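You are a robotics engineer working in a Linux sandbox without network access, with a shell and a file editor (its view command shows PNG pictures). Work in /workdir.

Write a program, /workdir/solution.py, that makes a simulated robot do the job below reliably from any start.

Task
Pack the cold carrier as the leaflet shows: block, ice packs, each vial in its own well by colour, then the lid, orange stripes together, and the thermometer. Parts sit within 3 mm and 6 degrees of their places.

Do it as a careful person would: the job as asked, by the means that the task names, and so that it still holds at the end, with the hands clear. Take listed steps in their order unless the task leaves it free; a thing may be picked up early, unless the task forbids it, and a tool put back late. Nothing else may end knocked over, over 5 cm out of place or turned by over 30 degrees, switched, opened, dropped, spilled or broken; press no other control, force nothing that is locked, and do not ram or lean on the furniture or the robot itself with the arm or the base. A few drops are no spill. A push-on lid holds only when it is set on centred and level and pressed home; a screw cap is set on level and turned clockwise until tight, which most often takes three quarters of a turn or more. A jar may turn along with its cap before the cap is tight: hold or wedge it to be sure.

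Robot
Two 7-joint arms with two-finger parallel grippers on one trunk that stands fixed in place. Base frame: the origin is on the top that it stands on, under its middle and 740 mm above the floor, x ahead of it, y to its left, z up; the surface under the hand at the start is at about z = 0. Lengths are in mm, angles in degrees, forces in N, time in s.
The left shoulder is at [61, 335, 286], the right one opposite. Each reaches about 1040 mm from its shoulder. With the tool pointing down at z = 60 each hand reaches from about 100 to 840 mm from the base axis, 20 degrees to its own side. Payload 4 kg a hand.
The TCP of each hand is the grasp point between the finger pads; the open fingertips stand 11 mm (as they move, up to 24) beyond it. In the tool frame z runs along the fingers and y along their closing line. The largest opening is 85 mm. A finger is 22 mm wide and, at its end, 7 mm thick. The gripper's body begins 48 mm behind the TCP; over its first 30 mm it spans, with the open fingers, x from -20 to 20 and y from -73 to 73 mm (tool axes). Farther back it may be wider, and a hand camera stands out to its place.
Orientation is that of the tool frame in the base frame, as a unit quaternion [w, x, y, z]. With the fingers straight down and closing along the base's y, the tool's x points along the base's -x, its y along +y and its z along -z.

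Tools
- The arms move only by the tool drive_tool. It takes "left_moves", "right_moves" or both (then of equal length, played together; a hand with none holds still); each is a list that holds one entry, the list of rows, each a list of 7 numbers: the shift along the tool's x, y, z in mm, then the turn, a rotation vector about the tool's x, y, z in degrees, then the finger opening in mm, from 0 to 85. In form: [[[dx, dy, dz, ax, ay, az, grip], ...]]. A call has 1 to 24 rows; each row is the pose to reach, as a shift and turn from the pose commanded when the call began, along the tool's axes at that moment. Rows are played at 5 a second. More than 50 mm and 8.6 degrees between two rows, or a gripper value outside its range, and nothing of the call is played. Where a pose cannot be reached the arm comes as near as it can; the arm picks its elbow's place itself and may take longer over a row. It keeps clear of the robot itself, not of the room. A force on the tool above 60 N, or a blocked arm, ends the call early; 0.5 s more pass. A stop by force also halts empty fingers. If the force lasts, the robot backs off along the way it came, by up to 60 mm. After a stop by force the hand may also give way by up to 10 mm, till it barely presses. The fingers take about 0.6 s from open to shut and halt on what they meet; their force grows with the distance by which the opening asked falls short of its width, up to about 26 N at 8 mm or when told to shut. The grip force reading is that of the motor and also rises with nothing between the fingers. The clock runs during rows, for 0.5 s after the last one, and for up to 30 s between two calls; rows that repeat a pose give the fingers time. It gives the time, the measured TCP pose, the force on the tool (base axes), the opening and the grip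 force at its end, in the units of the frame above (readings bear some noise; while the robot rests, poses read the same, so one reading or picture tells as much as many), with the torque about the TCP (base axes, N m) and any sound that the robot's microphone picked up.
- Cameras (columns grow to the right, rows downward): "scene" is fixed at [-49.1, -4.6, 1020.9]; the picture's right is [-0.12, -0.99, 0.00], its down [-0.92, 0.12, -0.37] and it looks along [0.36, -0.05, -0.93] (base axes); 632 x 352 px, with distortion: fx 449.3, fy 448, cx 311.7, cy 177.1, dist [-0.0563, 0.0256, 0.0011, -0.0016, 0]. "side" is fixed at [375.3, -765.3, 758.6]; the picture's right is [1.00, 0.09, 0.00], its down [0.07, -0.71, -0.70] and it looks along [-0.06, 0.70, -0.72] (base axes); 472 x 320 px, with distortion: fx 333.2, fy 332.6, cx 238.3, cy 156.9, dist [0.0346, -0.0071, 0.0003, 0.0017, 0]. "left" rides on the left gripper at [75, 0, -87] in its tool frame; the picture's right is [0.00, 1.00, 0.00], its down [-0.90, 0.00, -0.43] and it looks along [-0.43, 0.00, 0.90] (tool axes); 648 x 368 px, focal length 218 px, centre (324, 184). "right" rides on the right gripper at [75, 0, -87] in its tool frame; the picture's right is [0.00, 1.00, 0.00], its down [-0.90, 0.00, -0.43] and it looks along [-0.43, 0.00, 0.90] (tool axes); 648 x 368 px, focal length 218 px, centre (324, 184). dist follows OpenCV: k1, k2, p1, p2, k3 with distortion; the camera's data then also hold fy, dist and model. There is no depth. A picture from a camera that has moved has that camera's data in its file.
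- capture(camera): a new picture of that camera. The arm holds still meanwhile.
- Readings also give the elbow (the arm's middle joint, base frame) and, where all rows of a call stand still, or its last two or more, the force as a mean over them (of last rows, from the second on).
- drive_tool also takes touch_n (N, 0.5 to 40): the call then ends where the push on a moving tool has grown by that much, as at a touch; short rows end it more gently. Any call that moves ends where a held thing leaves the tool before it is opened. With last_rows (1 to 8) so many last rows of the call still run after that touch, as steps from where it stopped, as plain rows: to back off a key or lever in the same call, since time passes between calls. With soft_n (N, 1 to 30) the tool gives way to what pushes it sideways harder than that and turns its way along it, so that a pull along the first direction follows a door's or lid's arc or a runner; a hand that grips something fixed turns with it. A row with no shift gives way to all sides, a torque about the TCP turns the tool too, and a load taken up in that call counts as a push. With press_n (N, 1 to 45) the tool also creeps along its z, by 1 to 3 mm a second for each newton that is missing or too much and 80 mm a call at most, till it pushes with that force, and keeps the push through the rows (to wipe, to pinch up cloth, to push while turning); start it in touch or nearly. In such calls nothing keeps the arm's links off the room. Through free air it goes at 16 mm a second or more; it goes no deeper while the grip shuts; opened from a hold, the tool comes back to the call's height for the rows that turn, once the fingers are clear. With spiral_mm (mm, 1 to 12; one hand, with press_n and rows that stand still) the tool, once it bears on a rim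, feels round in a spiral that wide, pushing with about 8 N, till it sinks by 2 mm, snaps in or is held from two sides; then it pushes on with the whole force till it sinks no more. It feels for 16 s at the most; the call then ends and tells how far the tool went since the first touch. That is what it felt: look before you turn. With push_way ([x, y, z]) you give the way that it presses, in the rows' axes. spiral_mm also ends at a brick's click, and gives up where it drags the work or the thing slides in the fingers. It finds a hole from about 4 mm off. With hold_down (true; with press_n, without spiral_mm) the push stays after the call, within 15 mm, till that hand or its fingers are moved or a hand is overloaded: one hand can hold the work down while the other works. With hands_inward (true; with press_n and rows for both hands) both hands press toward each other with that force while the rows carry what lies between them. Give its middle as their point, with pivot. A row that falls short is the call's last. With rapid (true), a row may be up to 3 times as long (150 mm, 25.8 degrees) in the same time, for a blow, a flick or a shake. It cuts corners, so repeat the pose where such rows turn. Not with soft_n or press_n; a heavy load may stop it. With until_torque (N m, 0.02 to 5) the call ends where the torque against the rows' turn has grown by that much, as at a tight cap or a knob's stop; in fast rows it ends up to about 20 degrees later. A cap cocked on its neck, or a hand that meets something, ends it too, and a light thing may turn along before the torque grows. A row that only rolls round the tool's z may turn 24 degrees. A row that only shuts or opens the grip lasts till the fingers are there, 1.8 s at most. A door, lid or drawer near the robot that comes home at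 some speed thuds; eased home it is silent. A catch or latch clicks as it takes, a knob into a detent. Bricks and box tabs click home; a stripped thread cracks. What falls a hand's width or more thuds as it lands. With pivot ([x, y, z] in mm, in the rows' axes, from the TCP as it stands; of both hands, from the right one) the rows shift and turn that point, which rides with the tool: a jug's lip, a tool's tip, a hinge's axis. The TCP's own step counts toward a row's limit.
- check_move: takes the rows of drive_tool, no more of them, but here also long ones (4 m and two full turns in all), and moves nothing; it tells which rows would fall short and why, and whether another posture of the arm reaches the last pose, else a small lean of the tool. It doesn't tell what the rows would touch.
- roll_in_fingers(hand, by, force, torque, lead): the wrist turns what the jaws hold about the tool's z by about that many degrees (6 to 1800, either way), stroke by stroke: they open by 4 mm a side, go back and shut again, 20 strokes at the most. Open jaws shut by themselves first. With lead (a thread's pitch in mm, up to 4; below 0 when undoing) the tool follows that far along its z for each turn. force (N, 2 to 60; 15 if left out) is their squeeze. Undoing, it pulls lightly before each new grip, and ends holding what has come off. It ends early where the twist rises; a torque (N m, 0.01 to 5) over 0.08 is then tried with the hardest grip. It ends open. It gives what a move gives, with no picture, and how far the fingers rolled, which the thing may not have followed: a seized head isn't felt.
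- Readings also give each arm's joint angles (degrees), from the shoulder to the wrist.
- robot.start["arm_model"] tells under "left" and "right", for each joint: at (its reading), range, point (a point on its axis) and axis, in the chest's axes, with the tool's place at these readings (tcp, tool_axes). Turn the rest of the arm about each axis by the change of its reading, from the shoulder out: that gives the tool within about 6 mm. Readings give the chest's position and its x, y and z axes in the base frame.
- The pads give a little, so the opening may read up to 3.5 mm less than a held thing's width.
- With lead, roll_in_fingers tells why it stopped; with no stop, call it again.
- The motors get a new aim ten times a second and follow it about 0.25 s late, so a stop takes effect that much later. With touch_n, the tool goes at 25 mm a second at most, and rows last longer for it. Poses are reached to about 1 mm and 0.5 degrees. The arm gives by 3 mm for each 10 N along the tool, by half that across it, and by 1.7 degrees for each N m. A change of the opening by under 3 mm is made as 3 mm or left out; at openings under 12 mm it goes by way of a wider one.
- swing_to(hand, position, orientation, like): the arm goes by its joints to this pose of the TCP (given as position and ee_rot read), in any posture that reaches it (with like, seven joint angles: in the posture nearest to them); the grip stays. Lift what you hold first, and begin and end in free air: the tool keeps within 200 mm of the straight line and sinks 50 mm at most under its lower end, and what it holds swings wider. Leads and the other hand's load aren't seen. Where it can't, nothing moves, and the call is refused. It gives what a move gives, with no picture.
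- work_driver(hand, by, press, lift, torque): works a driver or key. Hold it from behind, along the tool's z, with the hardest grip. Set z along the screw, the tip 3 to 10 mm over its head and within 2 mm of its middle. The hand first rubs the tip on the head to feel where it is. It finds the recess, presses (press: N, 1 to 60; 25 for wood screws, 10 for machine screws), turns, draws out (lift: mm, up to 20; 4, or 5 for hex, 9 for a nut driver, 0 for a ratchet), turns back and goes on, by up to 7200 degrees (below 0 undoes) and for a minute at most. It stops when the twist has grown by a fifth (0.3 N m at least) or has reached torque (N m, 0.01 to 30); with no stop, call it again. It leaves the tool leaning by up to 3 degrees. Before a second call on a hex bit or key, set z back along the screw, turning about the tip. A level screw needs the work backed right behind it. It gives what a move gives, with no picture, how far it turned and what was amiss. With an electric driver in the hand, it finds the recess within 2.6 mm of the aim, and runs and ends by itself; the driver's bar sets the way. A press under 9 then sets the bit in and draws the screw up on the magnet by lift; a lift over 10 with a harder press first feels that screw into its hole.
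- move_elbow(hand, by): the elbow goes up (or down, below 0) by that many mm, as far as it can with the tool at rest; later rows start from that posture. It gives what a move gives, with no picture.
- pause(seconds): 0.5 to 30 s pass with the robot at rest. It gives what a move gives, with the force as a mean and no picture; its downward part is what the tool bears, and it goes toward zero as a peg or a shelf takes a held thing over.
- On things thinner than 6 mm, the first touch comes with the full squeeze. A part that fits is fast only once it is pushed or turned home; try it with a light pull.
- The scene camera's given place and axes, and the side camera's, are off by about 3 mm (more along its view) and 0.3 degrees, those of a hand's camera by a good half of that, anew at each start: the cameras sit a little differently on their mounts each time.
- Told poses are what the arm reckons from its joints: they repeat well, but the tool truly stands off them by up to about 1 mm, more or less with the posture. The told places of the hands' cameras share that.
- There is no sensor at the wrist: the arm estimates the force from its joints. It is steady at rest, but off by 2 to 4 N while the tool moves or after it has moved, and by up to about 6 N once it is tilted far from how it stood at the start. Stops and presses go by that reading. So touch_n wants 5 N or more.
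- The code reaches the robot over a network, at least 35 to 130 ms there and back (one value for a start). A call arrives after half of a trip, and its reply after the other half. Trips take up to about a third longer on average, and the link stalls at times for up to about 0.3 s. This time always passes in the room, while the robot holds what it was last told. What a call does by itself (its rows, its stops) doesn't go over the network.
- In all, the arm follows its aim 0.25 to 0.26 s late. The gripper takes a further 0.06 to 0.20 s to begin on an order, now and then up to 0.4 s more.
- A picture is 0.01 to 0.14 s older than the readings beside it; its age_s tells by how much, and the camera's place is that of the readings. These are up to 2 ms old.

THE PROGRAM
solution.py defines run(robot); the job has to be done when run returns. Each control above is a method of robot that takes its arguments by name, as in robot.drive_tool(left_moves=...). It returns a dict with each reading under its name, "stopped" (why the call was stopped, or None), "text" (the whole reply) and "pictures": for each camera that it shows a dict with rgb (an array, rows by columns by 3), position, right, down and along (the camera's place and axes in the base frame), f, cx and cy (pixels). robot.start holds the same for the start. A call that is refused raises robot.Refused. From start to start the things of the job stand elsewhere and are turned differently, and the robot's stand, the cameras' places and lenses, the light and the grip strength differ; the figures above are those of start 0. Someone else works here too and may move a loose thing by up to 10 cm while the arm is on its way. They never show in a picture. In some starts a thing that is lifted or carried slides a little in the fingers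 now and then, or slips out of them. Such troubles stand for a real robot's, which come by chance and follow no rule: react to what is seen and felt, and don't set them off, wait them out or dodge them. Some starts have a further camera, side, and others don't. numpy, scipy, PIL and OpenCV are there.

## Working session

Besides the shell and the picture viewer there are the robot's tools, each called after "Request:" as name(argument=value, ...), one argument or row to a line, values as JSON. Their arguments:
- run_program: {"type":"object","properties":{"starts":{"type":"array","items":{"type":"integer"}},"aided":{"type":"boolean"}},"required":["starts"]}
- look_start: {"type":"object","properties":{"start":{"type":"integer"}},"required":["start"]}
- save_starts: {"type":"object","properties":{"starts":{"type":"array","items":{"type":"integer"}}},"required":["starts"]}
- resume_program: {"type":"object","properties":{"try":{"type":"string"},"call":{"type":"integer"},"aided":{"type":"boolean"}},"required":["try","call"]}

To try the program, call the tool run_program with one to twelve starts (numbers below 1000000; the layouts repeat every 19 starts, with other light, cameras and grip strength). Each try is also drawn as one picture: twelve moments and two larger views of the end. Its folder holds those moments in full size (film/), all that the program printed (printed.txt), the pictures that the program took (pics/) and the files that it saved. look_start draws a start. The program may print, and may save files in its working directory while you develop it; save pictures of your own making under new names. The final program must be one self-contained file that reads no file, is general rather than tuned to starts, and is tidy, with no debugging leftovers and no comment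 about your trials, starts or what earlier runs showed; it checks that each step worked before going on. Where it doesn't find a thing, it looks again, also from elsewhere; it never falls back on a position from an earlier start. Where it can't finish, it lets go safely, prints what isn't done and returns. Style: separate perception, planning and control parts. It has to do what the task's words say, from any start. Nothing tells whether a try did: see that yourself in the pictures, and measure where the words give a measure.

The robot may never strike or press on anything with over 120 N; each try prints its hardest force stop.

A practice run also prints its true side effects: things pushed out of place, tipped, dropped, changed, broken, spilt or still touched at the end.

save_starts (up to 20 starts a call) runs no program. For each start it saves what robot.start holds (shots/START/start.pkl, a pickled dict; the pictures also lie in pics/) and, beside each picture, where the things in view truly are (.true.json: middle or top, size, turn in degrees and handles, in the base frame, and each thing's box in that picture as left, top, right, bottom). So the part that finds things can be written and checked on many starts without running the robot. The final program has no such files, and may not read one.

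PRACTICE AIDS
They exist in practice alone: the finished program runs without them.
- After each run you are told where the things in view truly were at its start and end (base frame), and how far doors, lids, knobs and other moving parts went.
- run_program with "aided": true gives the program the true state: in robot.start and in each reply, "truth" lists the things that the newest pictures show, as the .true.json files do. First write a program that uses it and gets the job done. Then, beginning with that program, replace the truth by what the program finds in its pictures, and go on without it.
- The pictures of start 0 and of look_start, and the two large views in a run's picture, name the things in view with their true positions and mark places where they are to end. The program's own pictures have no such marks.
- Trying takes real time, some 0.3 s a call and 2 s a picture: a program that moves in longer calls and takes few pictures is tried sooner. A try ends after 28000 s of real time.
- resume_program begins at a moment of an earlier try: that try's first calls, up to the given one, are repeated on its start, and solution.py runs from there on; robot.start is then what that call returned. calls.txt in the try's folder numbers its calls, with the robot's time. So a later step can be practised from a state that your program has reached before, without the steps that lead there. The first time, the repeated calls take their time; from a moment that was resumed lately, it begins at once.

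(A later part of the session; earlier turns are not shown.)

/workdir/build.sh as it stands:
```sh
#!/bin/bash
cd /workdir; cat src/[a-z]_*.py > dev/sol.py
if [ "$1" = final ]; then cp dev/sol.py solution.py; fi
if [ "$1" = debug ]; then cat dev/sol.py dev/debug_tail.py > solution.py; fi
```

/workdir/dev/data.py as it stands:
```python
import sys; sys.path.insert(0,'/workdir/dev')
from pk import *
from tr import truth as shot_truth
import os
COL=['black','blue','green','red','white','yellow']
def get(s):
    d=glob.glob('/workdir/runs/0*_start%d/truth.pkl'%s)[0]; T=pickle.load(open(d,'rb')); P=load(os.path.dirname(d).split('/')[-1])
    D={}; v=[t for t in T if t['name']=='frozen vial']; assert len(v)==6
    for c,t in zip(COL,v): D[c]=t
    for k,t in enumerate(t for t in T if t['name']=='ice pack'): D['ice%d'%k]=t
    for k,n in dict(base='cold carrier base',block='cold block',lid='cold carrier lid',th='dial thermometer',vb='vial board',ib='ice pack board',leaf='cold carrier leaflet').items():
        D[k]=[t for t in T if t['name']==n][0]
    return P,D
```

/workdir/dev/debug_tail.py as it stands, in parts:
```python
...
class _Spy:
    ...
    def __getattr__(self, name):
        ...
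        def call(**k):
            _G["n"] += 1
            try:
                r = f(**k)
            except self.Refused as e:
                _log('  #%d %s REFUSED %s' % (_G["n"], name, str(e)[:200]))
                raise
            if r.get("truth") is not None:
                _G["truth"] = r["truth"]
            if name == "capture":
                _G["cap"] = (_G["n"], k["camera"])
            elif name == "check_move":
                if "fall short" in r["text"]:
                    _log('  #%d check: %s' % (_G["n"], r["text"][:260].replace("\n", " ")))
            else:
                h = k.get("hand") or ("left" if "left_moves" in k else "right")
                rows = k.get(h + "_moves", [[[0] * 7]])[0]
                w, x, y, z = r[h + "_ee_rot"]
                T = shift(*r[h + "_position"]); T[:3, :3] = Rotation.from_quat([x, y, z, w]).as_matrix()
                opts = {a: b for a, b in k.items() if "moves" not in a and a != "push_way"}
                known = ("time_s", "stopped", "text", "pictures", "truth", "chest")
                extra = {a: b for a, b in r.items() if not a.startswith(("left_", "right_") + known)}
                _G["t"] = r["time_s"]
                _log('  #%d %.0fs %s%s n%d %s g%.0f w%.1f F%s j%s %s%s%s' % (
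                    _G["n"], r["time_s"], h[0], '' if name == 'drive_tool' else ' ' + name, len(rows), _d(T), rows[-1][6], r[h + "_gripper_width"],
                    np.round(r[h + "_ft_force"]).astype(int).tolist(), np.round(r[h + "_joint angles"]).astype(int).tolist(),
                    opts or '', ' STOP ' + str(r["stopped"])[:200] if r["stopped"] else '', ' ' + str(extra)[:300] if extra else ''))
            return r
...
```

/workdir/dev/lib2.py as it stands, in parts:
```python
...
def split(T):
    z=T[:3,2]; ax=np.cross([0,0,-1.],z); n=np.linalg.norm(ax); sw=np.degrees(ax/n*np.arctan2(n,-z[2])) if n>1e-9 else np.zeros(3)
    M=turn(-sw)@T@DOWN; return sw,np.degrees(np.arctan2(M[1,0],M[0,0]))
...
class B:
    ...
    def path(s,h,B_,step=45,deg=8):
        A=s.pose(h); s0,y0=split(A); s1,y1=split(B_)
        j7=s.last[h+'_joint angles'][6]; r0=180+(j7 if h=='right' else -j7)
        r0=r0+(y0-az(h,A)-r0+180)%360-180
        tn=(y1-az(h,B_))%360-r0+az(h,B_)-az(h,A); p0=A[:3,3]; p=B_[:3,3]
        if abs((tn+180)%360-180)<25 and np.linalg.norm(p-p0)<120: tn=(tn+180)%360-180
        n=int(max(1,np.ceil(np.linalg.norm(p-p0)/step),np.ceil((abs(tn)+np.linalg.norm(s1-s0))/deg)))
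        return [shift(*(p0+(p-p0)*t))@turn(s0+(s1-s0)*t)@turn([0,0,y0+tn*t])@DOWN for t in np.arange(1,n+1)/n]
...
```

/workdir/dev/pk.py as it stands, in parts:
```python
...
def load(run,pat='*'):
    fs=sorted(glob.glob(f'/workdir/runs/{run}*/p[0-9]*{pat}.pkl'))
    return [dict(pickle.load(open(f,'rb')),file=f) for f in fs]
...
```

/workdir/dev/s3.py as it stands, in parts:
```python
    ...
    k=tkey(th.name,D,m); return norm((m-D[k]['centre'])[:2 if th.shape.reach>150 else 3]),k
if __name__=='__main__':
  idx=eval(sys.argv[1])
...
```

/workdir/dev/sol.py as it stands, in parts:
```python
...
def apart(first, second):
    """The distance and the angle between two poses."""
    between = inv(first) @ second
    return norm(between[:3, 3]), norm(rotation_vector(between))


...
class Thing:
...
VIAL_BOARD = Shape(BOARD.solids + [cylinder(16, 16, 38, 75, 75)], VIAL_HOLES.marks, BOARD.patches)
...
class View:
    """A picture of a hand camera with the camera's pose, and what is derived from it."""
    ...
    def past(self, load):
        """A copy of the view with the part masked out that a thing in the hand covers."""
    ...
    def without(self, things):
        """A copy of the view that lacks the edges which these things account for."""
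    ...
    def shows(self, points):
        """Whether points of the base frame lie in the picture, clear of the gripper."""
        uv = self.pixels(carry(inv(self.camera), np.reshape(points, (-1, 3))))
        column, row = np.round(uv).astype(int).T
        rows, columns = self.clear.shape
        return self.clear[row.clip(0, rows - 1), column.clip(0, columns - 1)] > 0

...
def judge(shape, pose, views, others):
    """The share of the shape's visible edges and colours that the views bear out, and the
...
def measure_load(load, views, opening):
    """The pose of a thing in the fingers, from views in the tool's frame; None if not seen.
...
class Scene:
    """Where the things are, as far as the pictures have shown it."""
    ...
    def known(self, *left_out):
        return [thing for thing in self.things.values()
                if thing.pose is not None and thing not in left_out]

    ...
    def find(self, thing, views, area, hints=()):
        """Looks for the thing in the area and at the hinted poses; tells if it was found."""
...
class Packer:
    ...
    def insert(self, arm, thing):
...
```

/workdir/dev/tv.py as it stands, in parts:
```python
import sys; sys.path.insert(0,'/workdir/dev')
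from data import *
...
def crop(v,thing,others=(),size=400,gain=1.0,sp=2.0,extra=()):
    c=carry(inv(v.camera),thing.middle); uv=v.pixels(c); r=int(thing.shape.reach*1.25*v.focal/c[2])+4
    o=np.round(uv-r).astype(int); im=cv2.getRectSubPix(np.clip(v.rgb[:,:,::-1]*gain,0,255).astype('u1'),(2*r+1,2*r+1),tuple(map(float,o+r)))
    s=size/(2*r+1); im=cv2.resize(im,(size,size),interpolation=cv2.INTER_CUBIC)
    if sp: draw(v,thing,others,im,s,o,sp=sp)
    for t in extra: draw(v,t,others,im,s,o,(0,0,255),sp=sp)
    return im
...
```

Request:
run_program(
  starts=[0],
  aided=true,
)

```text
start 0: the program ran to its end; ended at 378 s after 330 calls; force stops 0; side effects: none; picture: runs/011_start0/film.png
truly, at the start (base frame, mm): cold carrier base middle [408.0, -63.0, 26.0], turned 1.0 degrees; cold block middle [458.0, -204.0, 37.0], turned 87.0 degrees; cold carrier lid middle [447.0, 208.0, 63.0], turned -90.0 degrees; frozen vial middle [362.0, -233.0, 29.0], turned -90.0 degrees; frozen vial middle [362.0, -308.0, 29.0], turned -90.0 degrees; frozen vial middle [337.0, -446.0, 25.0], turned 2.0 degrees; frozen vial middle [297.0, -233.0, 29.0], turned -90.0 degrees; frozen vial middle [240.0, -323.0, 25.0], turned 106.0 degrees; frozen vial middle [251.0, -446.0, 25.0], turned -2.0 degrees; ice pack middle [307.0, 258.0, 37.0], turned -90.0 degrees; ice pack middle [307.0, 158.0, 37.0], turned -90.0 degrees; dial thermometer middle [462.0, -383.0, 28.0], turned -90.0 degrees; vial board middle [387.0, -308.0, 19.0], turned -90.0 degrees; ice pack board middle [387.0, 208.0, 8.0], turned -90.0 degrees; cold carrier leaflet middle [644.0, -50.0, 133.0], turned -90.0 degrees; teal t-shirt middle [404.0, 480.0, 49.0], its own corners (two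 of the hem, then the upper outer ends) [[413.0, 387.0, 10.0], [385.0, 490.0, 7.0], [534.0, 399.0, 17.0], [344.0, 412.0, 6.0]], the middle of its top edge [436.0, 589.0, 10.0], 12% lying open
truly, at the end (base frame, mm): cold carrier base middle [408.0, -63.0, 26.0], turned 1.0 degrees; cold block middle [408.0, -62.0, 45.0], turned 1.0 degrees; cold carrier lid middle [447.0, 208.0, 63.0], turned -90.0 degrees; frozen vial middle [362.0, -233.0, 29.0], turned -90.0 degrees; frozen vial middle [362.0, -308.0, 29.0], turned -90.0 degrees; frozen vial middle [373.0, -49.0, 65.0], turned 65.0 degrees; frozen vial middle [297.0, -233.0, 29.0], turned -90.0 degrees; frozen vial middle [240.0, -323.0, 25.0], turned 106.0 degrees; frozen vial middle [251.0, -446.0, 25.0], turned -2.0 degrees; ice pack middle [477.0, -62.0, 49.0], turned -180.0 degrees; ice pack middle [340.0, -64.0, 49.0], turned -179.0 degrees; dial thermometer middle [462.0, -383.0, 28.0], turned -90.0 degrees; teal t-shirt middle [404.0, 480.0, 49.0], its own corners (two of the hem, then the upper outer ends) [[413.0, 387.0, 10.0], [385.0, 490.0, 7.0], [534.0, 399.0, 17.0], [344.0, 412.0, 6.0]], the middle of its top edge [436.0, 589.0, 10.0], 12% lying open; laundry basket middle [427.0, 488.0, 43.0], turned 0.0 degrees; vial board middle [387.0, -308.0, 19.0], turned -90.0 degrees
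Trying again: the second ice pack is not where it was.
Trying again: the green vial is not where it was.
Trying again: the green vial is not where it was.
Trying again: the green vial is not where it was.
Trying again: the green vial is not where it was.
Trying again: the green vial is not where it was.
Trying again: the green vial is not where it was.
Trying again: the green vial is not where it was.
Trying again: the green vial is not where it was.
Stopped: the green vial won't go in. Not done: green vial, red vial, white vial, yellow vial, black vial, blue vial, lid, thermometer.
calls 330 time 378.1 cpu 78
```

```bash
cd /workdir && cut -c1-230 runs/011_start0/log.txt | head -210
```

```text
  #2 5s l n23 (343.4,505.7,320.2 l0 y158) g85 w85.1 F[3, -1, 0] j[-26, 4, 7, 100, -1, 76, 55]  {"left joints allow a turn about the tool's z of": [120.0, -230.0]}
  #3 7s l n4 (330.5,560.0,320.7 l0 y-180) g85 w85.1 F[1, -2, -1] j[-30, 6, 12, 97, -1, 76, 42]  {"left joints allow a turn about the tool's z of": [130.0, -220.0]}
  #5 12s r n23 (478.1,-50.8,310.7 l0 y-173) g85 w85.1 F[-1, -1, 0] j[16, 31, -32, 69, 16, 85, -38]  {"right joints allow a turn about the tool's z of": [150.0, -240.0]}
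  #6 13s r n4 (479.6,-40.6,300.2 l0 y-180) g85 w85.1 F[-1, -1, 1] j[17, 32, -32, 70, 16, 83, -47]  {"right joints allow a turn about the tool's z of": [140.0, -250.0]}
  #9 15s r n6 (300.0,-39.7,299.3 l0 y-180) g85 w85.1 F[1, -2, 1] j[22, 13, -36, 96, 8, 74, -59]  {"right joints allow a turn about the tool's z of": [120.0, -290.0]}
  #12 17s r n7 (299.6,-260.7,300.1 l0 y180) g85 w85.1 F[1, 0, 1] j[-3, -7, -16, 114, -2, 73, -12]  {"right joints allow a turn about the tool's z of": [170.0, -190.0]}
  #15 19s r n6 (480.7,-260.2,299.9 l0 y-180) g85 w85.1 F[0, -2, -1] j[-4, 18, -18, 87, 6, 76, -15]  {"right joints allow a turn about the tool's z of": [170.0, -240.0]}
  #18 21s r n7 (480.0,-480.3,300.3 l0 y-180) g85 w85.1 F[0, -2, 2] j[-27, 20, -10, 84, 3, 77, 17]  {"right joints allow a turn about the tool's z of": [250.0, -210.0]}
  #21 23s r n6 (299.8,-479.6,300.1 l0 y-180) g85 w85.1 F[0, -2, 2] j[-37, -2, -5, 110, 0, 72, 33]  {"right joints allow a turn about the tool's z of": [200.0, -140.0]}
  #24 26s r n5 (330.0,-560.8,320.1 l0 y-180) g85 w85.1 F[-1, -1, 1] j[-40, 7, 0, 97, 0, 76, 41]  {"right joints allow a turn about the tool's z of": [220.0, -140.0]}
  #26 28s l n7 (480.0,479.4,300.1 l0 y-180) g85 w85.1 F[0, -2, -1] j[-16, 19, 5, 84, -2, 77, 21]  {"left joints allow a turn about the tool's z of": [210.0, -250.0]}
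  #29 30s l n6 (480.0,299.4,299.5 l0 y-180) g85 w85.1 F[1, -2, 0] j[4, 16, -1, 89, 0, 75, -4]  {"left joints allow a turn about the tool's z of": [190.0, -180.0]}
  #32 32s l n6 (479.4,119.8,299.9 l0 y180) g85 w85.1 F[1, -2, 0] j[23, 23, -6, 80, 2, 78, -28]  {"left joints allow a turn about the tool's z of": [250.0, -160.0]}
  #35 34s l n6 (300.0,121.4,300.7 l0 y180) g85 w85.1 F[2, -1, -1] j[30, 3, -11, 105, 0, 72, -41]  {"left joints allow a turn about the tool's z of": [220.0, -130.0]}
  #38 36s l n6 (299.8,299.9,300.8 l0 y180) g85 w85.1 F[0, -2, -1] j[15, -8, 7, 115, 1, 73, -8]  {"left joints allow a turn about the tool's z of": [190.0, -170.0]}
  #41 38s l n6 (300.3,480.5,301.0 l0 y-180) g85 w85.1 F[2, -3, 0] j[0, -3, 31, 111, 2, 72, 30]  {"left joints allow a turn about the tool's z of": [150.0, -200.0]}
find[0] base ok 0.64/0.38 hint 0.00 [407.5,-62.6,26.0 t0.1 y0.7] err(-0.5,0.4,0.0) true t0 y1.0  1.8s
find[1] leaflet ok 0.68/0.36 hint 0.00 [665.3,-50.4,111.0 t60.0 y-90.0]  0.8s
find[2] lid ok 0.71/0.09 hint 0.00 [446.3,207.9,63.0 t0.1 y-90.1] err(-0.7,-0.1,-0.0) true t0 y-90.0  2.0s
find[3] first board ok 0.68/0.63 hint 0.00 [386.2,207.9,7.9 t0.0 y-90.1]  2.5s
find[4] second board ok 0.63/0.31 hint 0.00 [386.0,-307.7,7.7 t0.1 y-90.0]  2.1s
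find[5] block ok 0.64/0.33 hint 0.00 [457.5,-203.7,37.6 t0.0 y-93.0] err(-0.5,0.3,0.6) true t0 y87.0  2.8s
find[6] first ice pack ok 0.70/0.67 hint 0.00 [306.4,158.2,37.8 t0.0 y89.6] err(-0.6,0.2,0.8) true t0 y-90.0  2.2s
find[7] second ice pack ok 0.67/0.00 hint 0.00 [306.6,258.0,37.7 t0.0 y89.9] err(-0.4,0.0,0.7) true t0 y-90.0  2.0s
find[8] green vial ok 0.43/0.00 hint 0.00 [336.3,-445.6,25.2 t0.0 y-8.2] err(-0.7,0.4,0.2) true t0 y2.0  0.5s
find[9] red vial ok 0.60/0.39 hint 0.00 [295.9,-232.4,28.5 t0.0 y1.4] err(-1.1,0.6,-0.5) true t0 y-90.0  0.7s
find[10] yellow vial ok 0.41/0.00 hint 0.00 [250.3,-445.6,25.3 t0.0 y6.3] err(-0.7,0.4,0.3) true t0 y-2.0  0.5s
find[11] black vial ok 0.62/0.35 hint 0.00 [361.3,-232.7,28.7 t0.0 y-2.8] err(-0.7,0.3,-0.3) true t0 y-90.0  1.4s
find[12] blue vial ok 0.61/0.39 hint 0.00 [361.4,-307.7,28.6 t0.0 y12.0] err(-0.6,0.3,-0.4) true t0 y-90.0  1.3s
find[13] thermometer ok 0.44/0.32 hint 0.00 [463.4,-382.2,29.7 t0.0 y-8.1] err(1.4,0.8,1.7) true t0 y-90.0 DOUBT  9.4s
find[14] white vial ok 0.40/0.38 hint 0.00 [598.2,604.6,4.2 t90.0 y179.5] err(236.2,837.6,-24.8) true t0 y-90.0  2.7s
== carry_out block
  #44 70s l n5 (330.6,560.5,320.7 l0 y180) g85 w85.1 F[-1, -2, -2] j[-8, 7, 38, 98, -4, 77, 46]  {"left joints allow a turn about the tool's z of": [130.0, -280.0]}
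== inspect right block  
  #46 74s r n19 (387.9,-200.4,136.6 l0 y-93) g76 w76.0 F[0, -1, 2] j[-1, 23, -30, 118, 17, 43, 48]  {"right joints allow a turn about the tool's z of": [320.0, -180.0]}
  #48 75s r n3 (458.0,-204.3,137.9 l0 y-93) g76 w76.0 F[-1, -2, 2] j[-2, 30, -28, 106, 18, 49, 52]  {"right joints allow a turn about the tool's z of": [310.0, -170.0]}
find[15] block ok 0.67/0.37 hint 0.67 [457.5,-203.8,37.4 t0.0 y-92.7] err(-0.5,0.2,0.4) true t0 y87.0  0.6s
== pick right block c10 pick(457.5,-203.8,68.2 l0 y-93) place(407.6,-62.5,76.0 l0 y-179) o76/68
  #51 78s r n5 (457.3,-203.8,92.9 l0 y-93) g76 w76.0 F[1, -3, 1] j[0, 34, -25, 109, 21, 42, 50]  {"right joints allow a turn about the tool's z of": [310.0, -170.0]}
  #52 79s r n2 (457.5,-203.8,93.2 l0 y-93) g76 w76.4 F[1, -3, 2] j[0, 34, -25, 109, 21, 42, 50]  {"right joints allow a turn about the tool's z of": [310.0, -170.0]}
  #53 82s r n10 (458.1,-204.3,67.4 l0 y-93) g76 w76.0 F[1, -1, 2] j[1, 37, -24, 110, 23, 38, 48] {'touch_n': 9} {"right joints allow a turn about the tool's z of": [310.0, -170.0]}
  #54 82s r n2 (458.1,-204.4,67.5 l0 y-93) g76 w76.0 F[1, -1, 3] j[1, 37, -24, 110, 23, 38, 48]  {"right joints allow a turn about the tool's z of": [310.0, -170.0]}
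  #55 83s r n2 (458.1,-204.4,67.5 l0 y-93) g76 w76.0 F[1, -1, 3] j[1, 37, -24, 110, 23, 38, 48]  {"right joints allow a turn about the tool's z of": [310.0, -170.0]}
  #56 84s r n2 (457.1,-203.9,68.5 l0 y-93) g76 w76.4 F[0, -1, 2] j[1, 37, -24, 110, 23, 38, 48]  {"right joints allow a turn about the tool's z of": [310.0, -170.0]}
  #57 86s r n1 (457.7,-204.0,68.6 l0 y-93) g0 w54.0 F[-1, -2, 3] j[1, 37, -24, 110, 23, 38, 48]  {"right joints allow a turn about the tool's z of": [310.0, -170.0]}
== insert right block
  #59 90s r n18 (408.5,-170.9,129.4 l0 y-179) g0 w54.0 F[0, -1, -5] j[19, 24, -7, 113, 4, 43, -28]  {"right joints allow a turn about the tool's z of": [220.0, -270.0]}
  #62 93s r n10 (406.4,45.7,129.8 l0 y-179) g0 w54.0 F[0, -2, -2] j[43, 38, -7, 88, 5, 55, -51]  {"right joints allow a turn about the tool's z of": [170.0, -270.0]}
  #64 95s r n4 (408.0,-62.9,129.5 l0 y-179) g0 w54.0 F[-1, -2, -4] j[31, 30, -9, 103, 6, 48, -42]  {"right joints allow a turn about the tool's z of": [200.0, -270.0]}
load[16] kept 0.08 slid 0.66 foot moved [0.1 0.1 6.2] turn [ 0.  -0.4 -0. ] [407.9,-62.3,91.9 t0.4 y-179.2] err(0.9,-0.3,0.9) true t0 y1.0 0.2s
find[17] base ok 0.66/0.42 hint 0.66 [408.1,-62.9,26.4 t0.1 y0.8] err(0.1,0.1,0.4) true t0 y1.0  0.6s
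   place (407.7,-62.7,83.3 l0 y-179)
  #66 97s r n2 (407.7,-62.9,130.2 l0 y-180) g0 w54.0 F[0, -2, -4] j[32, 30, -8, 103, 6, 47, -43]  {"right joints allow a turn about the tool's z of": [200.0, -270.0]}
  #67 98s r n6 (408.1,-62.8,115.3 l0 y-179) g0 w54.0 F[0, -3, -2] j[32, 31, -8, 104, 6, 45, -43] {'touch_n': 9} {"right joints allow a turn about the tool's z of": [200.0, -270.0]}
  #68 99s r n2 (407.7,-62.9,116.0 l0 y-179) g0 w54.0 F[0, -3, -2] j[32, 31, -8, 104, 6, 45, -43]  {"right joints allow a turn about the tool's z of": [200.0, -270.0]}
  #69 103s r n15 (407.8,-63.1,83.7 l0 y-179) g0 w54.0 F[0, -2, -3] j[32, 35, -8, 106, 7, 40, -43] {'touch_n': 7} STOP stopped in row 15 (right hand): the force on the tool changed by as much as was asked; the commanded pose now li
== let_go right 
  #70 104s r n1 (407.9,-63.0,83.9 l0 y-179) g68 w68.8 F[-1, -2, 1] j[32, 35, -8, 106, 7, 40, -43]  {"right joints allow a turn about the tool's z of": [200.0, -270.0]}
  #71 106s r n4 (408.5,-63.1,133.5 l0 y-179) g68 w68.8 F[-1, 0, -1] j[32, 30, -8, 103, 6, 48, -42]  {"right joints allow a turn about the tool's z of": [200.0, -270.0]}
== verify right block
  #72 107s r n4 (407.8,-62.8,153.6 l0 y-179) g60 w59.7 F[-1, -2, 1] j[31, 28, -9, 101, 5, 51, -41]  {"right joints allow a turn about the tool's z of": [200.0, -270.0]}
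  #74 108s r n3 (409.7,-133.1,154.2 l0 y-179) g60 w59.7 F[0, 0, 0] j[23, 24, -8, 108, 4, 48, -33]  {"right joints allow a turn about the tool's z of": [210.0, -270.0]}
find[18] base ok 0.67/0.37 hint 0.67 [407.9,-63.0,26.3 t0.1 y0.7] err(-0.1,0.0,0.3) true t0 y1.0  0.5s
find[19] block ok 0.84/0.00 hint 0.84 [407.6,-62.6,46.0 t0.0 y-179.2] err(-0.4,-0.6,1.0) true t0 y1.0  0.1s
== carry_out first ice pack
  #77 113s r n16 (330.2,-560.0,319.6 l0 y-180) g60 w59.7 F[-1, -2, 0] j[-20, 7, 23, 97, -3, 77, 44]  {"right joints allow a turn about the tool's z of": [220.0, -130.0]}
== inspect left first ice pack  
  #79 116s l n14 (306.1,228.2,151.3 l0 y180) g40 w39.5 F[1, -1, 0] j[20, 9, -3, 131, 1, 40, -23]  {"left joints allow a turn about the tool's z of": [290.0, -160.0]}
  #81 118s l n3 (306.9,158.3,151.8 l0 y180) g40 w39.5 F[0, -1, 0] j[30, 13, -6, 126, 2, 42, -37]  {"left joints allow a turn about the tool's z of": [300.0, -230.0]}
find[20] first ice pack ok 0.64/0.51 hint 0.64 [306.1,157.7,36.9 t0.0 y89.8] err(-0.9,-0.3,-0.1) true t0 y-90.0  0.4s
== pick left first ice pack c25 pick(306.1,157.7,80.7 l0 y180) place(339.9,-63.8,92.8 l0 y91) o40/32
  #84 120s l n5 (305.7,158.4,106.3 l0 y180) g40 w39.5 F[0, -1, 0] j[30, 19, -5, 129, 3, 32, -38]  {"left joints allow a turn about the tool's z of": [290.0, -220.0]}
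  #85 121s l n2 (307.0,158.4,105.2 l0 y180) g40 w39.5 F[0, -2, 1] j[30, 19, -5, 129, 3, 32, -37]  {"left joints allow a turn about the tool's z of": [290.0, -220.0]}
  #86 122s l n2 (307.0,158.3,105.4 l0 y180) g40 w39.5 F[0, -2, 1] j[30, 19, -5, 129, 3, 32, -37]  {"left joints allow a turn about the tool's z of": [290.0, -220.0]}
  #87 123s l n2 (306.9,157.3,106.5 l0 y-180) g40 w39.5 F[0, -2, 0] j[31, 19, -5, 130, 3, 31, -38]  {"left joints allow a turn about the tool's z of": [290.0, -220.0]}
  #88 126s l n10 (306.2,157.9,80.9 l0 y-180) g40 w39.5 F[0, -1, 0] j[31, 23, -4, 131, 4, 26, -39] {'touch_n': 9} {"left joints allow a turn about the tool's z of": [290.0, -220.0]}
  #89 126s l n2 (306.3,157.8,80.9 l0 y180) g40 w39.5 F[0, -2, 0] j[31, 23, -5, 131, 4, 26, -38]  {"left joints allow a turn about the tool's z of": [290.0, -220.0]}
  #90 128s l n2 (306.3,157.8,80.9 l0 y180) g40 w39.5 F[-1, -2, -2] j[31, 23, -4, 131, 4, 26, -39]  {"left joints allow a turn about the tool's z of": [290.0, -220.0]}
  #91 128s l n2 (306.2,157.8,80.9 l0 y180) g40 w39.5 F[-1, -2, -2] j[31, 23, -4, 131, 4, 26, -39]  {"left joints allow a turn about the tool's z of": [290.0, -220.0]}
  #92 130s l n1 (307.1,158.2,80.9 l0 y180) g0 w18.1 F[-1, -2, 0] j[32, 23, -4, 131, 4, 26, -39]  {"left joints allow a turn about the tool's z of": [290.0, -220.0]}
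== insert left first ice pack
  #94 134s l n19 (268.3,-64.8,153.0 l0 y91) g0 w18.1 F[0, 0, -1] j[44, 31, -26, 99, 16, 54, 12]  {"left joints allow a turn about the tool's z of": [210.0, -250.0]}
  #97 137s l n9 (413.5,-62.7,154.0 l0 y91) g0 w18.1 F[0, -1, 0] j[34, 40, -24, 82, 17, 62, 28]  {"left joints allow a turn about the tool's z of": [180.0, -260.0]}
  #99 138s l n3 (340.1,-64.1,153.8 l0 y91) g0 w18.1 F[1, -1, -2] j[39, 35, -25, 92, 16, 57, 21]  {"left joints allow a turn about the tool's z of": [190.0, -260.0]}
load[21] kept 0.61 slid 0.58 foot moved [-0.1  0.1 -0.1] turn [-0.1 -0.1  0. ] [339.5,-64.1,109.8 t0.3 y0.9] err(-0.5,-0.1,-0.2) true t1 y-179.0 0.2s
find[22] base ok 0.59/0.28 hint 0.59 [407.4,-63.2,25.4 t0.0 y0.7] err(-0.6,-0.2,-0.6) true t0 y1.0  0.7s
   place (339.4,-64.4,91.8 l0 y91)
  #101 140s l n4 (340.4,-63.9,162.9 l0 y90) g0 w18.1 F[0, -1, -2] j[38, 34, -25, 91, 16, 58, 21]  {"left joints allow a turn about the tool's z of": [190.0, -260.0]}
  #102 143s l n11 (339.9,-64.0,133.1 l0 y90) g0 w18.1 F[1, -1, 0] j[39, 36, -24, 93, 17, 54, 20] {'touch_n': 9} {"left joints allow a turn about the tool's z of": [190.0, -260.0]}
  #103 147s l n17 (340.2,-64.3,93.1 l0 y91) g0 w18.1 F[-1, 0, 0] j[40, 40, -22, 96, 19, 48, 18] {'touch_n': 7} STOP stopped in row 16 (left hand): the force on the tool changed by as much as was asked; the commanded pose now lies 
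== let_go left 
  #104 148s l n1 (340.3,-64.3,93.1 l0 y91) g32 w31.9 F[-1, -1, 0] j[40, 40, -22, 96, 19, 48, 18]  {"left joints allow a turn about the tool's z of": [190.0, -260.0]}
  #105 150s l n4 (339.6,-64.0,142.9 l0 y91) g32 w31.9 F[2, -3, -1] j[39, 36, -24, 93, 17, 55, 20]  {"left joints allow a turn about the tool's z of": [190.0, -260.0]}
== verify left first ice pack
  #106 151s l n4 (340.1,-64.2,163.0 l0 y91) g60 w60.0 F[0, -1, -1] j[39, 34, -25, 91, 16, 58, 21]  {"left joints allow a turn about the tool's z of": [190.0, -260.0]}
  #108 152s l n3 (270.1,-65.1,163.5 l0 y91) g60 w60.0 F[-1, -2, -1] j[45, 30, -26, 98, 16, 55, 13]  {"left joints allow a turn about the tool's z of": [210.0, -250.0]}
find[23] base ok 0.56/0.25 hint 0.56 [406.6,-63.7,25.9 t0.1 y0.9] err(-1.4,-0.7,-0.1) true t0 y1.0  0.4s
find[24] first ice pack ok 0.34/0.00 hint 0.34 [339.3,-64.5,49.6 t0.0 y1.0] err(-0.7,-0.5,0.6) true t0 y-179.0 DOUBT  0.1s
== carry_out second ice pack
== inspect left second ice pack  
  #111 156s l n15 (307.8,328.1,151.6 l0 y180) g40 w40.1 F[0, -1, 0] j[4, 6, 4, 134, 0, 40, 0]  {"left joints allow a turn about the tool's z of": [180.0, -180.0]}
  #113 158s l n3 (307.3,258.2,151.6 l0 y180) g40 w40.1 F[0, -1, -1] j[14, 8, -2, 132, 0, 40, -16]  {"left joints allow a turn about the tool's z of": [200.0, -170.0]}
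find[25] second ice pack ok 0.65/0.48 hint 0.65 [306.3,257.7,37.4 t0.0 y89.8] err(-0.7,-0.3,0.4) true t0 y-90.0  0.5s
== pick left second ice pack c38 pick(306.3,257.7,81.1 l0 y180) place(474.5,-62.7,92.4 l0 y91) o40/32
  #116 160s l n5 (306.6,257.8,107.1 l0 y180) g40 w40.1 F[1, -3, -1] j[14, 15, -2, 137, 1, 29, -17]  {"left joints allow a turn about the tool's z of": [290.0, -260.0]}
  #117 161s l n2 (307.5,257.9,106.2 l0 y180) g40 w40.1 F[0, -2, -1] j[14, 15, -2, 137, 1, 28, -16]  {"left joints allow a turn about the tool's z of": [290.0, -260.0]}
  #118 162s l n2 (307.3,257.9,106.2 l0 y180) g40 w40.1 F[1, -2, -1] j[14, 15, -2, 137, 1, 28, -17]  {"left joints allow a turn about the tool's z of": [290.0, -260.0]}
  #119 163s l n2 (307.4,257.9,106.2 l0 y180) g40 w40.1 F[1, -2, -1] j[14, 15, -2, 137, 1, 28, -17]  {"left joints allow a turn about the tool's z of": [290.0, -260.0]}
  #120 166s l n10 (306.6,257.7,81.6 l0 y180) g40 w40.1 F[0, -1, 0] j[15, 20, -2, 139, 1, 22, -17] {'touch_n': 9} {"left joints allow a turn about the tool's z of": [280.0, -240.0]}
  #121 167s l n1 (306.6,257.7,81.7 l0 y180) g0 w18.1 F[0, -1, 0] j[15, 20, -2, 139, 1, 22, -17]  {"left joints allow a turn about the tool's z of": [280.0, -240.0]}
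== insert left second ice pack
  #123 171s l n19 (401.1,-63.6,153.2 l0 y91) g0 w18.1 F[0, -1, 0] j[35, 39, -24, 83, 18, 61, 26]  {"left joints allow a turn about the tool's z of": [180.0, -260.0]}
  #126 174s l n9 (547.2,-61.3,153.7 l0 y91) g0 w18.1 F[0, -3, -1] j[30, 52, -22, 56, 18, 75, 40]  {"left joints allow a turn about the tool's z of": [150.0, -240.0]}
  #128 175s l n3 (474.5,-62.1,153.5 l0 y91) g0 w18.1 F[0, -3, -2] j[32, 45, -23, 71, 18, 67, 34]  {"left joints allow a turn about the tool's z of": [160.0, -250.0]}
load[26] kept 0.65 slid 0.64 foot moved [ 0.4 -0.   0. ] turn [ 0.   0.1 -0. ] [473.9,-62.6,109.6 t0.2 y0.9] err(-1.1,-0.6,0.6) true t1 y-179.0 0.1s
find[27] base ok 0.64/0.37 hint 0.64 [407.2,-63.0,25.6 t0.1 y0.6] err(-0.8,0.0,-0.4) true t0 y1.0  0.7s
   place (475.2,-61.9,92.3 l0 y91)
  #130 178s l n4 (475.4,-61.7,148.3 l0 y90) g0 w18.1 F[-1, -3, -1] j[31, 45, -23, 72, 18, 66, 34]  {"left joints allow a turn about the tool's z of": [160.0, -250.0]}
  #131 179s l n6 (476.1,-61.5,133.4 l0 y90) g0 w18.1 F[0, -2, 0] j[32, 46, -23, 73, 18, 64, 34] {'touch_n': 9} {"left joints allow a turn about the tool's z of": [160.0, -250.0]}
  #132 183s l n17 (476.0,-61.9,93.9 l0 y90) g0 w18.1 F[0, -2, 0] j[32, 49, -22, 75, 19, 59, 33] {'touch_n': 7} STOP stopped in row 17 (left hand): the force on the tool changed by as much as was asked; the commanded pose now lies 
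== let_go left 
  #133 184s l n1 (476.0,-61.9,93.7 l0 y90) g32 w31.9 F[0, -2, 0] j[32, 49, -22, 75, 19, 59, 33]  {"left joints allow a turn about the tool's z of": [170.0, -260.0]}
  #134 186s l n4 (476.0,-61.5,143.9 l0 y90) g32 w31.9 F[1, -2, -1] j[32, 46, -23, 72, 18, 66, 34]  {"left joints allow a turn about the tool's z of": [160.0, -250.0]}
== verify left second ice pack
  #135 187s l n4 (476.3,-61.9,163.9 l0 y90) g60 w60.0 F[1, -2, -1] j[32, 45, -23, 70, 17, 69, 34]  {"left joints allow a turn about the tool's z of": [160.0, -250.0]}
  #137 188s l n3 (405.9,-62.1,164.2 l0 y90) g60 w60.0 F[1, 0, -2] j[35, 39, -24, 82, 17, 63, 28]  {"left joints allow a turn about the tool's z of": [180.0, -260.0]}
find[28] base ok 0.57/0.35 hint 0.57 [407.4,-63.0,25.5 t0.1 y0.5] err(-0.6,0.0,-0.5) true t0 y1.0  0.4s
find[29] second ice pack NOT FOUND 0.25/0.00 hint 0.25 [475.6,-62.9,49.9 t0.0 y0.5] err(-1.4,-0.9,0.9) true t0 y-180.0  0.1s
find[30] second ice pack NOT FOUND 0.25/0.15 hint 0.25 [475.6,-62.9,49.9 t0.0 y0.5] err(-1.4,-0.9,0.9) true t0 y-180.0  0.9s
== carry_out second ice pack
== seek second ice pack
  #140 195s l n21 (330.6,560.6,320.0 l0 y180) g60 w60.0 F[1, -3, -1] j[-25, 6, 18, 97, -2, 76, 44]  {"left joints allow a turn about the tool's z of": [130.0, -220.0]}
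  #142 198s r n15 (420.4,-132.0,189.8 l0 y-180) g85 w85.1 F[0, -3, 2] j[22, 22, -8, 103, 3, 56, -32]  {"right joints allow a turn about the tool's z of": [210.0, -270.0]}
  #144 200s r n4 (530.9,-133.2,189.7 l0 y-180) g85 w85.1 F[-1, -1, 1] j[19, 33, -6, 83, 4, 64, -26]  {"right joints allow a turn about the tool's z of": [200.0, -240.0]}
  #147 202s r n5 (531.2,7.9,189.5 l0 y-180) g85 w85.1 F[-1, -2, 0] j[33, 42, -6, 66, 4, 72, -38]  {"right joints allow a turn about the tool's z of": [160.0, -240.0]}
  #149 204s r n4 (420.6,7.4,189.7 l0 y-180) g85 w85.1 F[0, -1, 2] j[39, 31, -7, 87, 4, 62, -46]  {"right joints allow a turn about the tool's z of": [180.0, -270.0]}
find[31] second ice pack ok 0.33/0.28 hint 0.33 [476.6,-62.0,50.3 t0.0 y0.3] err(-0.4,0.0,1.3) true t0 y-180.0 DOUBT  1.5s
== inspect right second ice pack  
  #152 209s r n14 (407.1,-63.0,189.7 l1 y-90) g40 w39.5 F[-1, -1, 1] j[16, 28, -30, 98, 15, 59, 39]  {"right joints allow a turn about the tool's z of": [290.0, -180.0]}
  #154 211s r n3 (477.2,-62.4,189.1 l0 y-90) g40 w39.5 F[0, 1, 2] j[15, 34, -28, 86, 17, 64, 43]  {"right joints allow a turn about the tool's z of": [280.0, -170.0]}
find[32] second ice pack ok 0.36/0.22 hint 0.36 [476.2,-61.5,50.3 t0.0 y-179.7] err(-0.8,0.5,1.3) true t0 y-180.0 DOUBT  0.8s
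== inspect right second ice pack  
  #157 213s r n5 (406.6,-62.1,164.2 l0 y-90) g40 w39.5 F[1, -1, 2] j[18, 30, -29, 100, 17, 55, 37]  {"right joints allow a turn about the tool's z of": [290.0, -180.0]}
  #159 215s r n3 (477.2,-62.2,163.9 l0 y-90) g40 w39.5 F[-1, -1, 3] j[16, 36, -27, 88, 18, 60, 43]  {"right joints allow a turn about the tool's z of": [280.0, -170.0]}
find[33] second ice pack NOT FOUND 0.25/0.15 hint 0.25 [476.3,-61.5,49.6 t0.0 y0.2] err(-0.7,0.5,0.6) true t0 y-180.0  0.8s
!! MISHAP the second ice pack is not where it was
== recover 
  #161 217s r n4 (476.4,-62.1,223.8 l0 y-90) g40 w39.5 F[0, -1, 2] j[15, 32, -28, 83, 16, 69, 45]  {"right joints allow a turn about the tool's z of": [280.0, -170.0]}
== carry_out second ice pack
== seek second ice pack
  #163 221s r n16 (421.1,-131.9,189.1 l0 y180) g85 w85.1 F[-1, -1, 2] j[23, 22, -8, 103, 4, 55, -32]  {"right joints allow a turn about the tool's z of": [210.0, -270.0]}
  #165 222s r n4 (531.4,-132.0,190.0 l0 y180) g85 w85.1 F[-1, -2, 3] j[19, 33, -6, 83, 4, 64, -26]  {"right joints allow a turn about the tool's z of": [200.0, -240.0]}
  #168 224s r n5 (531.4,9.1,189.5 l0 y180) g85 w85.1 F[-2, -2, 1] j[33, 42, -6, 66, 4, 72, -38]  {"right joints allow a turn about the tool's z of": [160.0, -240.0]}
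  #170 226s r n4 (421.4,8.4,190.1 l0 y180) g85 w85.1 F[-1, -1, 2] j[38, 32, -8, 86, 5, 62, -47]  {"right joints allow a turn about the tool's z of": [180.0, -270.0]}
find[34] second ice pack ok 0.29/0.11 hint 0.29 [474.7,-61.9,49.6 t3.1 y0.1] err(-2.3,0.1,0.6) true t0 y-180.0 DOUBT  1.5s
== inspect right second ice pack  
  #173 232s r n14 (405.4,-62.3,190.0 l0 y-90) g40 w40.5 F[-1, -1, 1] j[16, 28, -31, 98, 16, 59, 37]  {"right joints allow a turn about the tool's z of": [290.0, -180.0]}
  #175 233s r n3 (475.0,-62.4,188.5 l0 y-90) g40 w40.5 F[0, -2, 2] j[15, 34, -29, 86, 18, 64, 42]  {"right joints allow a turn about the tool's z of": [280.0, -170.0]}
find[35] second ice pack ok 0.36/0.08 hint 0.36 [476.3,-61.9,49.7 t0.0 y0.3] err(-0.7,0.1,0.7) true t0 y-180.0 DOUBT  0.8s
== inspect right second ice pack  
  #178 236s r n5 (410.2,-61.8,162.9 l3 y-90) g40 w40.5 F[-1, -1, 3] j[16, 32, -30, 96, 16, 59, 38]  {"right joints allow a turn about the tool's z of": [290.0, -180.0]}
  #180 237s r n3 (481.5,-61.3,163.0 l3 y-90) g40 w40.5 F[-1, -1, 2] j[15, 39, -29, 84, 18, 65, 44]  {"right joints allow a turn about the tool's z of": [280.0, -160.0]}
find[36] second ice pack ok 0.40/0.13 hint 0.40 [476.2,-61.5,50.0 t0.0 y0.3] err(-0.8,0.5,1.0) true t0 y-180.0 DOUBT  0.9s
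== carry_out green vial
== inspect right green vial  
  #183 242s r n19 (309.5,-510.2,129.5 l0 y157) g35 w35.5 F[-2, -2, 2] j[-31, 16, 6, 127, -3, 37, 16]  {"right joints allow a turn about the tool's z of": [280.0, -250.0]}
  #185 244s r n3 (337.2,-445.7,129.9 l0 y157) g35 w35.5 F[0, -2, 2] j[-20, 16, 4, 128, -2, 37, 2]  {"right joints allow a turn about the tool's z of": [260.0, -260.0]}
find[37] green vial ok 0.44/0.00 hint 0.44 [336.7,-445.9,25.8 t0.0 y-1.8] err(-0.3,0.1,0.8) true t0 y2.0  0.2s
== pick right green vial c19 pick(336.7,-445.9,61.2 l0 y148) place(373.0,-49.1,100.1 l0 y-149) o35/27
  #188 246s r n6 (337.2,-446.3,85.6 l0 y148) g35 w35.5 F[0, -2, 1] j[-19, 22, 5, 131, -4, 27, -4]  {"right joints allow a turn about the tool's z of": [240.0, -260.0]}
  #189 249s r n10 (337.4,-446.3,60.4 l0 y148) g35 w35.5 F[0, -2, 3] j[-21, 26, 3, 132, -4, 22, -5] {'touch_n': 9} {"right joints allow a turn about the tool's z of": [240.0, -260.0]}
  #190 250s r n2 (336.7,-446.1,60.7 l0 y148) g35 w35.5 F[-1, -1, 1] j[-21, 26, 3, 133, -4, 21, -5]  {"right joints allow a turn about the tool's z of": [240.0, -260.0]}
  #191 251s r n1 (336.7,-446.1,60.7 l0 y148) g0 w12.7 F[-1, 0, 1] j[-21, 26, 3, 133, -4, 21, -5]  {"right joints allow a turn about the tool's z of": [240.0, -260.0]}
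== insert right green vial
  #193 255s r n16 (408.1,-107.2,150.0 l0 y-150) g0 w12.7 F[-2, -1, 2] j[19, 26, -18, 106, 10, 49, -12]  {"right joints allow a turn about the tool's z of": [240.0, -240.0]}
  #196 258s r n9 (338.7,8.8,150.0 l0 y-150) g0 w12.7 F[0, -2, 1] j[37, 29, -19, 101, 12, 52, -31]  {"right joints allow a turn about the tool's z of": [210.0, -250.0]}
  #198 259s r n3 (373.4,-49.8,150.2 l0 y-150) g0 w12.7 F[1, 0, 1] j[28, 27, -19, 105, 11, 50, -22]  {"right joints allow a turn about the tool's z of": [230.0, -250.0]}
load[38] kept 0.49 slid 0.46 foot moved [-0.1 -0.1  0.1] turn [ 0.  -0.2 -0. ] [373.4,-49.2,115.6 t0.1 y60.5] err(0.4,-0.2,0.6) true t0 y65.0 0.2s
find[39] base ok 0.62/0.51 hint 0.62 [408.1,-62.3,26.2 t0.2 y0.7] err(0.1,0.7,0.2) true t0 y1.0  0.7s
block [407.6,-62.4,45.6 t0.2 y0.9] err(-0.4,-0.4,0.6) true t0 y1.0 vs seat 0.59 0.28
   place (373.2,-49.0,100.3 l0 y-149)
  #200 261s r n2 (373.2,-49.4,145.8 l0 y-149) g0 w12.7 F[-1, -2, -1] j[28, 28, -19, 105, 11, 49, -21]  {"right joints allow a turn about the tool's z of": [230.0, -250.0]}
  #201 263s r n6 (373.7,-49.2,130.8 l0 y-149) g0 w12.7 F[1, 0, 3] j[29, 29, -18, 106, 12, 47, -22] {'touch_n': 9} {"right joints allow a turn about the tool's z of": [230.0, -250.0]}
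  #202 266s r n14 (373.5,-48.9,100.4 l0 y-149) g0 w12.7 F[1, -2, 2] j[30, 32, -17, 108, 14, 42, -24] {'touch_n': 7} STOP stopped in row 13 (right hand): the force on the tool changed by as much as was asked; the commanded pose now
== let_go right 
  #203 267s r n1 (373.4,-48.9,100.3 l0 y-149) g27 w26.8 F[0, -2, 1] j[30, 32, -17, 108, 14, 42, -24]  {"right joints allow a turn about the tool's z of": [220.0, -250.0]}
  #204 268s r n4 (372.9,-49.4,150.1 l0 y-149) g27 w26.8 F[0, -2, 1] j[29, 27, -18, 104, 11, 50, -22]  {"right joints allow a turn about the tool's z of": [230.0, -250.0]}
== verify right green vial
  #205 270s r n4 (373.3,-48.8,170.5 l0 y-149) g60 w60.0 F[-1, 0, -1] j[28, 26, -19, 103, 10, 54, -21]  {"right joints allow a turn about the tool's z of": [230.0, -250.0]}
  #207 271s r n3 (409.3,-109.6,170.0 l0 y-149) g60 w60.0 F[-1, 0, 2] j[19, 24, -18, 104, 10, 53, -10]  {"right joints allow a turn about the tool's z of": [240.0, -240.0]}
find[40] base ok 0.66/0.49 hint 0.66 [408.1,-63.1,25.9 t0.1 y0.7] err(0.1,-0.1,-0.1) true t0 y1.0  0.5s
find[41] green vial NOT FOUND 0.15/0.00 hint 0.15 [372.6,-49.3,64.9 t0.0 y61.0] err(-0.4,-0.3,-0.1) true t0 y65.0  0.1s
find[42] green vial NOT FOUND 0.19/0.17 hint 0.15 [364.0,-48.5,75.0 t33.5 y77.2] err(-9.0,0.5,10.0) true t0 y65.0  0.7s
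== carry_out green vial
== seek green vial
  #210 274s r n8 (317.9,-119.7,190.2 l0 y-180) g85 w84.7 F[-1, 0, 1] j[27, 13, -14, 116, 4, 51, -43]  {"right joints allow a turn about the tool's z of": [140.0, -300.0]}
  #212 276s r n4 (429.7,-120.0,189.0 l0 y-180) g85 w84.7 F[0, -2, 1] j[21, 24, -11, 100, 5, 56, -34]  {"right joints allow a turn about the tool's z of": [210.0, -270.0]}
  #215 278s r n5 (428.1,20.7,189.8 l0 y-180) g85 w84.7 F[1, -2, 2] j[37, 33, -11, 84, 7, 64, -49]  {"right joints allow a turn about the tool's z of": [180.0, -260.0]}
  #217 279s r n4 (318.9,20.1,188.9 l0 y-180) g85 w84.7 F[-1, -1, 2] j[45, 25, -12, 99, 6, 57, -60]  {"right joints allow a turn about the tool's z of": [180.0, -290.0]}
find[43] green vial ok 0.31/0.22 hint 0.31 [372.9,-49.3,65.5 t0.0 y1.0] err(-0.1,-0.3,0.5) true t0 y65.0 DOUBT  1.4s
== inspect right green vial  
  #220 283s r n7 (392.7,-116.7,205.5 l0 y-164) g35 w35.1 F[0, 1, 2] j[23, 19, -13, 104, 5, 57, -22]  {"right joints allow a turn about the tool's z of": [230.0, -260.0]}
  #222 285s r n3 (372.1,-48.8,204.5 l0 y-164) g35 w35.1 F[0, -2, 3] j[32, 22, -14, 100, 6, 59, -32]  {"right joints allow a turn about the tool's z of": [210.0, -270.0]}
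find[44] green vial NOT FOUND 0.23/0.12 hint 0.12 [376.2,-48.7,81.4 t174.2 y7.2] err(3.2,0.3,16.4) true t0 y65.0  0.6s
!! MISHAP the green vial is not where it was
== recover 
== carry_out green vial
== seek green vial
  #225 287s r n6 (318.5,-119.4,189.6 l0 y-180) g85 w85.1 F[0, -1, 2] j[30, 13, -11, 116, 3, 51, -42]  {"right joints allow a turn about the tool's z of": [140.0, -300.0]}
  #227 289s r n4 (428.2,-119.9,189.4 l0 y180) g85 w85.1 F[1, -1, 1] j[24, 23, -8, 101, 4, 56, -34]  {"right joints allow a turn about the tool's z of": [210.0, -270.0]}
```

```bash
cd /workdir && python3 - <<'EOF'
import re
p='dev/debug_tail.py'; s=open(p).read()
s=s.replace('''known = ("time_s", "stopped", "text", "pictures", "truth", "chest")''','''known = ("time_s", "stopped", "text", "pictures", "truth", "chest", "left joints", "right joints")''')
s=s.replace("""' STOP ' + str(r["stopped"])[:200]""","""' STOP ' + str(r["stopped"]).replace('the force on the tool changed by as much as was asked','touch').split('; the commanded')[0].replace('stopped in ','')[:160]""")
open(p,'w').write(s)
EOF
cat > dev/rp.py <<'EOF'
import sys; sys.path.insert(0,'/workdir/dev')
import pickle, json, glob, os, time
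from sol import *
import sol
from tv import draw, crop
_C={}
def picture(run,cap):
    n,h=cap; f='/workdir/runs/%s/pics/%03d_%s'%(run,n,h)
    p=json.load(open(f+'.json')); p['rgb']=cv2.imread(f+'.png')[:,:,::-1].copy(); return p
def shape_of(name): return Scene().things[name].shape
def mkviews(run,descs):
    out=[]
    for d in descs:
        v=View(picture(run,d['cap']),d['camera'],d['opening']); v.distance=d['distance']; v.cap=d['cap']
        if d['load']: v=v.past(Thing(d['load'][0],shape_of(d['load'][0]),d['load'][1]))
        out.append(v)
    return out
def mkscene(state):
    S=Scene()
    for n,(p,vb,tk,db,rf) in state.items():
        t=S.things[n]; t.pose,t.turn_known,t.doubtful,t.refuted=p,tk,db,list(rf)
        if vb: t.shape=VIAL_BOARD
    return S
def R(run):
    run=os.path.basename(glob.glob('/workdir/runs/%s*'%run)[0])
    if run not in _C: _C[run]=pickle.load(open('/workdir/runs/%s/rec.pkl'%run,'rb'))
    return run,_C[run]
def get(run,k):
    run,rec=R(run); r=rec[k]; V=mkviews(run,r['views'])
    return r,V,(mkscene(r['state']) if 'state' in r else None)
def tile(ims,cols):
    h=max(i.shape[0] for i in ims); w=max(i.shape[1] for i in ims); rows=-(-len(ims)//cols)
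    out=np.zeros((rows*h,cols*w,3),'u1')
    for k,i in enumerate(ims): out[k//cols*h:k//cols*h+i.shape[0],k%cols*w:k%cols*w+i.shape[1]]=i
    return out
if __name__=='__main__':
    # rp.py run k k k : redo finds/loads and draw
    ims=[]
    for k in map(int,sys.argv[2:]):
        r,V,S=get(sys.argv[1],k)
        if r['kind']=='find':
            th=S.things[r['name']]; ok=S.find(th,V,r['area'],r['hints']); sc,p=max(S.rated,key=lambda q:q[0]); T=Thing(th.name,th.shape,p); O=S.known(th)
            print(k,r['name'],ok,round(sc,2),np.round(judge(th.shape,p,V,O),2),np.round(judge(th.shape,p,[v.without(O) for v in V],O),2))
        else:
            T=Thing(r['name'],shape_of(r['name']),r['pose']); p=measure_load(T,V,r['opening']); O=[]
            print(k,r['name'],[round(s[0],2) for s in measure_load.scores])
            if p is not None: T.pose=p
        for v in V[-4:]:
            if v.shows(T.middle).any() or r['kind']=='load': ims.append(crop(v,T,O,330))
    cv2.imwrite('/workdir/view/rp.png',tile(ims,4))
EOF
./build.sh; python3 dev/rp.py 011 24 29 33 41 16 38
```

```text
Traceback (most recent call last):
  File "/workdir/dev/rp.py", line 40, in <module>
    r,V,S=get(sys.argv[1],k)
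          ~~~^^^^^^^^^^^^^^^
  File "/workdir/dev/rp.py", line 29, in get
    run,rec=R(run); r=rec[k]; V=mkviews(run,r['views'])
                                ~~~~~~~^^^^^^^^^^^^^^^^
  File "/workdir/dev/rp.py", line 14, in mkviews
    v=View(picture(run,d['cap']),d['camera'],d['opening']); v.distance=d['distance']; v.cap=d['cap']
           ~~~~~~~^^^^^^^^^^^^^^
  File "/workdir/dev/rp.py", line 9, in picture
    p=json.load(open(f+'.json')); p['rgb']=cv2.imread(f+'.png')[:,:,::-1].copy(); return p
                ~~~~^^^^^^^^^^^
FileNotFoundError: [Errno 2] No such file or directory: '/workdir/runs/011_start0/pics/107_left.json'
```

View /workdir/view/rp.png

```text
The path /workdir/view/rp.png does not exist. Please provide a valid path.
```

```bash
cd /workdir && ls runs/011_start0/pics | grep png | head -40 | tr '\n' ' '; echo; sed -n 1,12p runs/011_start0/calls.txt; grep -n "check" runs/011_start0/calls.txt | head -3; tail -2 runs/011_start0/calls.txt
```

```text
000_left.png 000_right.png 000_scene.png 000_side.png 009_right.png 012_right.png 016_right.png 019_right.png 022_right.png 026_right.png 031_left.png 035_left.png 038_left.png 041_left.png 045_left.png 048_left.png 055_right.png 057_right.png 070_right.png 073_right.png 075_right.png 085_right.png 087_right.png 094_left.png 096_left.png 111_left.png 115_left.png 117_left.png 125_left.png 127_left.png 131_left.png 133_left.png 144_left.png 147_left.png 150_left.png 158_left.png 160_left.png 166_right.png 168_right.png 171_right.png 
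1 0.1 s check_move
2 5.3 s drive_tool
3 6.6 s drive_tool
4 6.7 s check_move
5 11.9 s drive_tool
6 13.3 s drive_tool
7 13.3 s capture
8 13.4 s check_move
9 15.2 s drive_tool
10 15.3 s capture
11 15.4 s check_move
12 17.4 s drive_tool
1:1 0.1 s check_move
4:4 6.7 s check_move
8:8 13.4 s check_move
329 374.0 s check_move
330 378.1 s drive_tool
```

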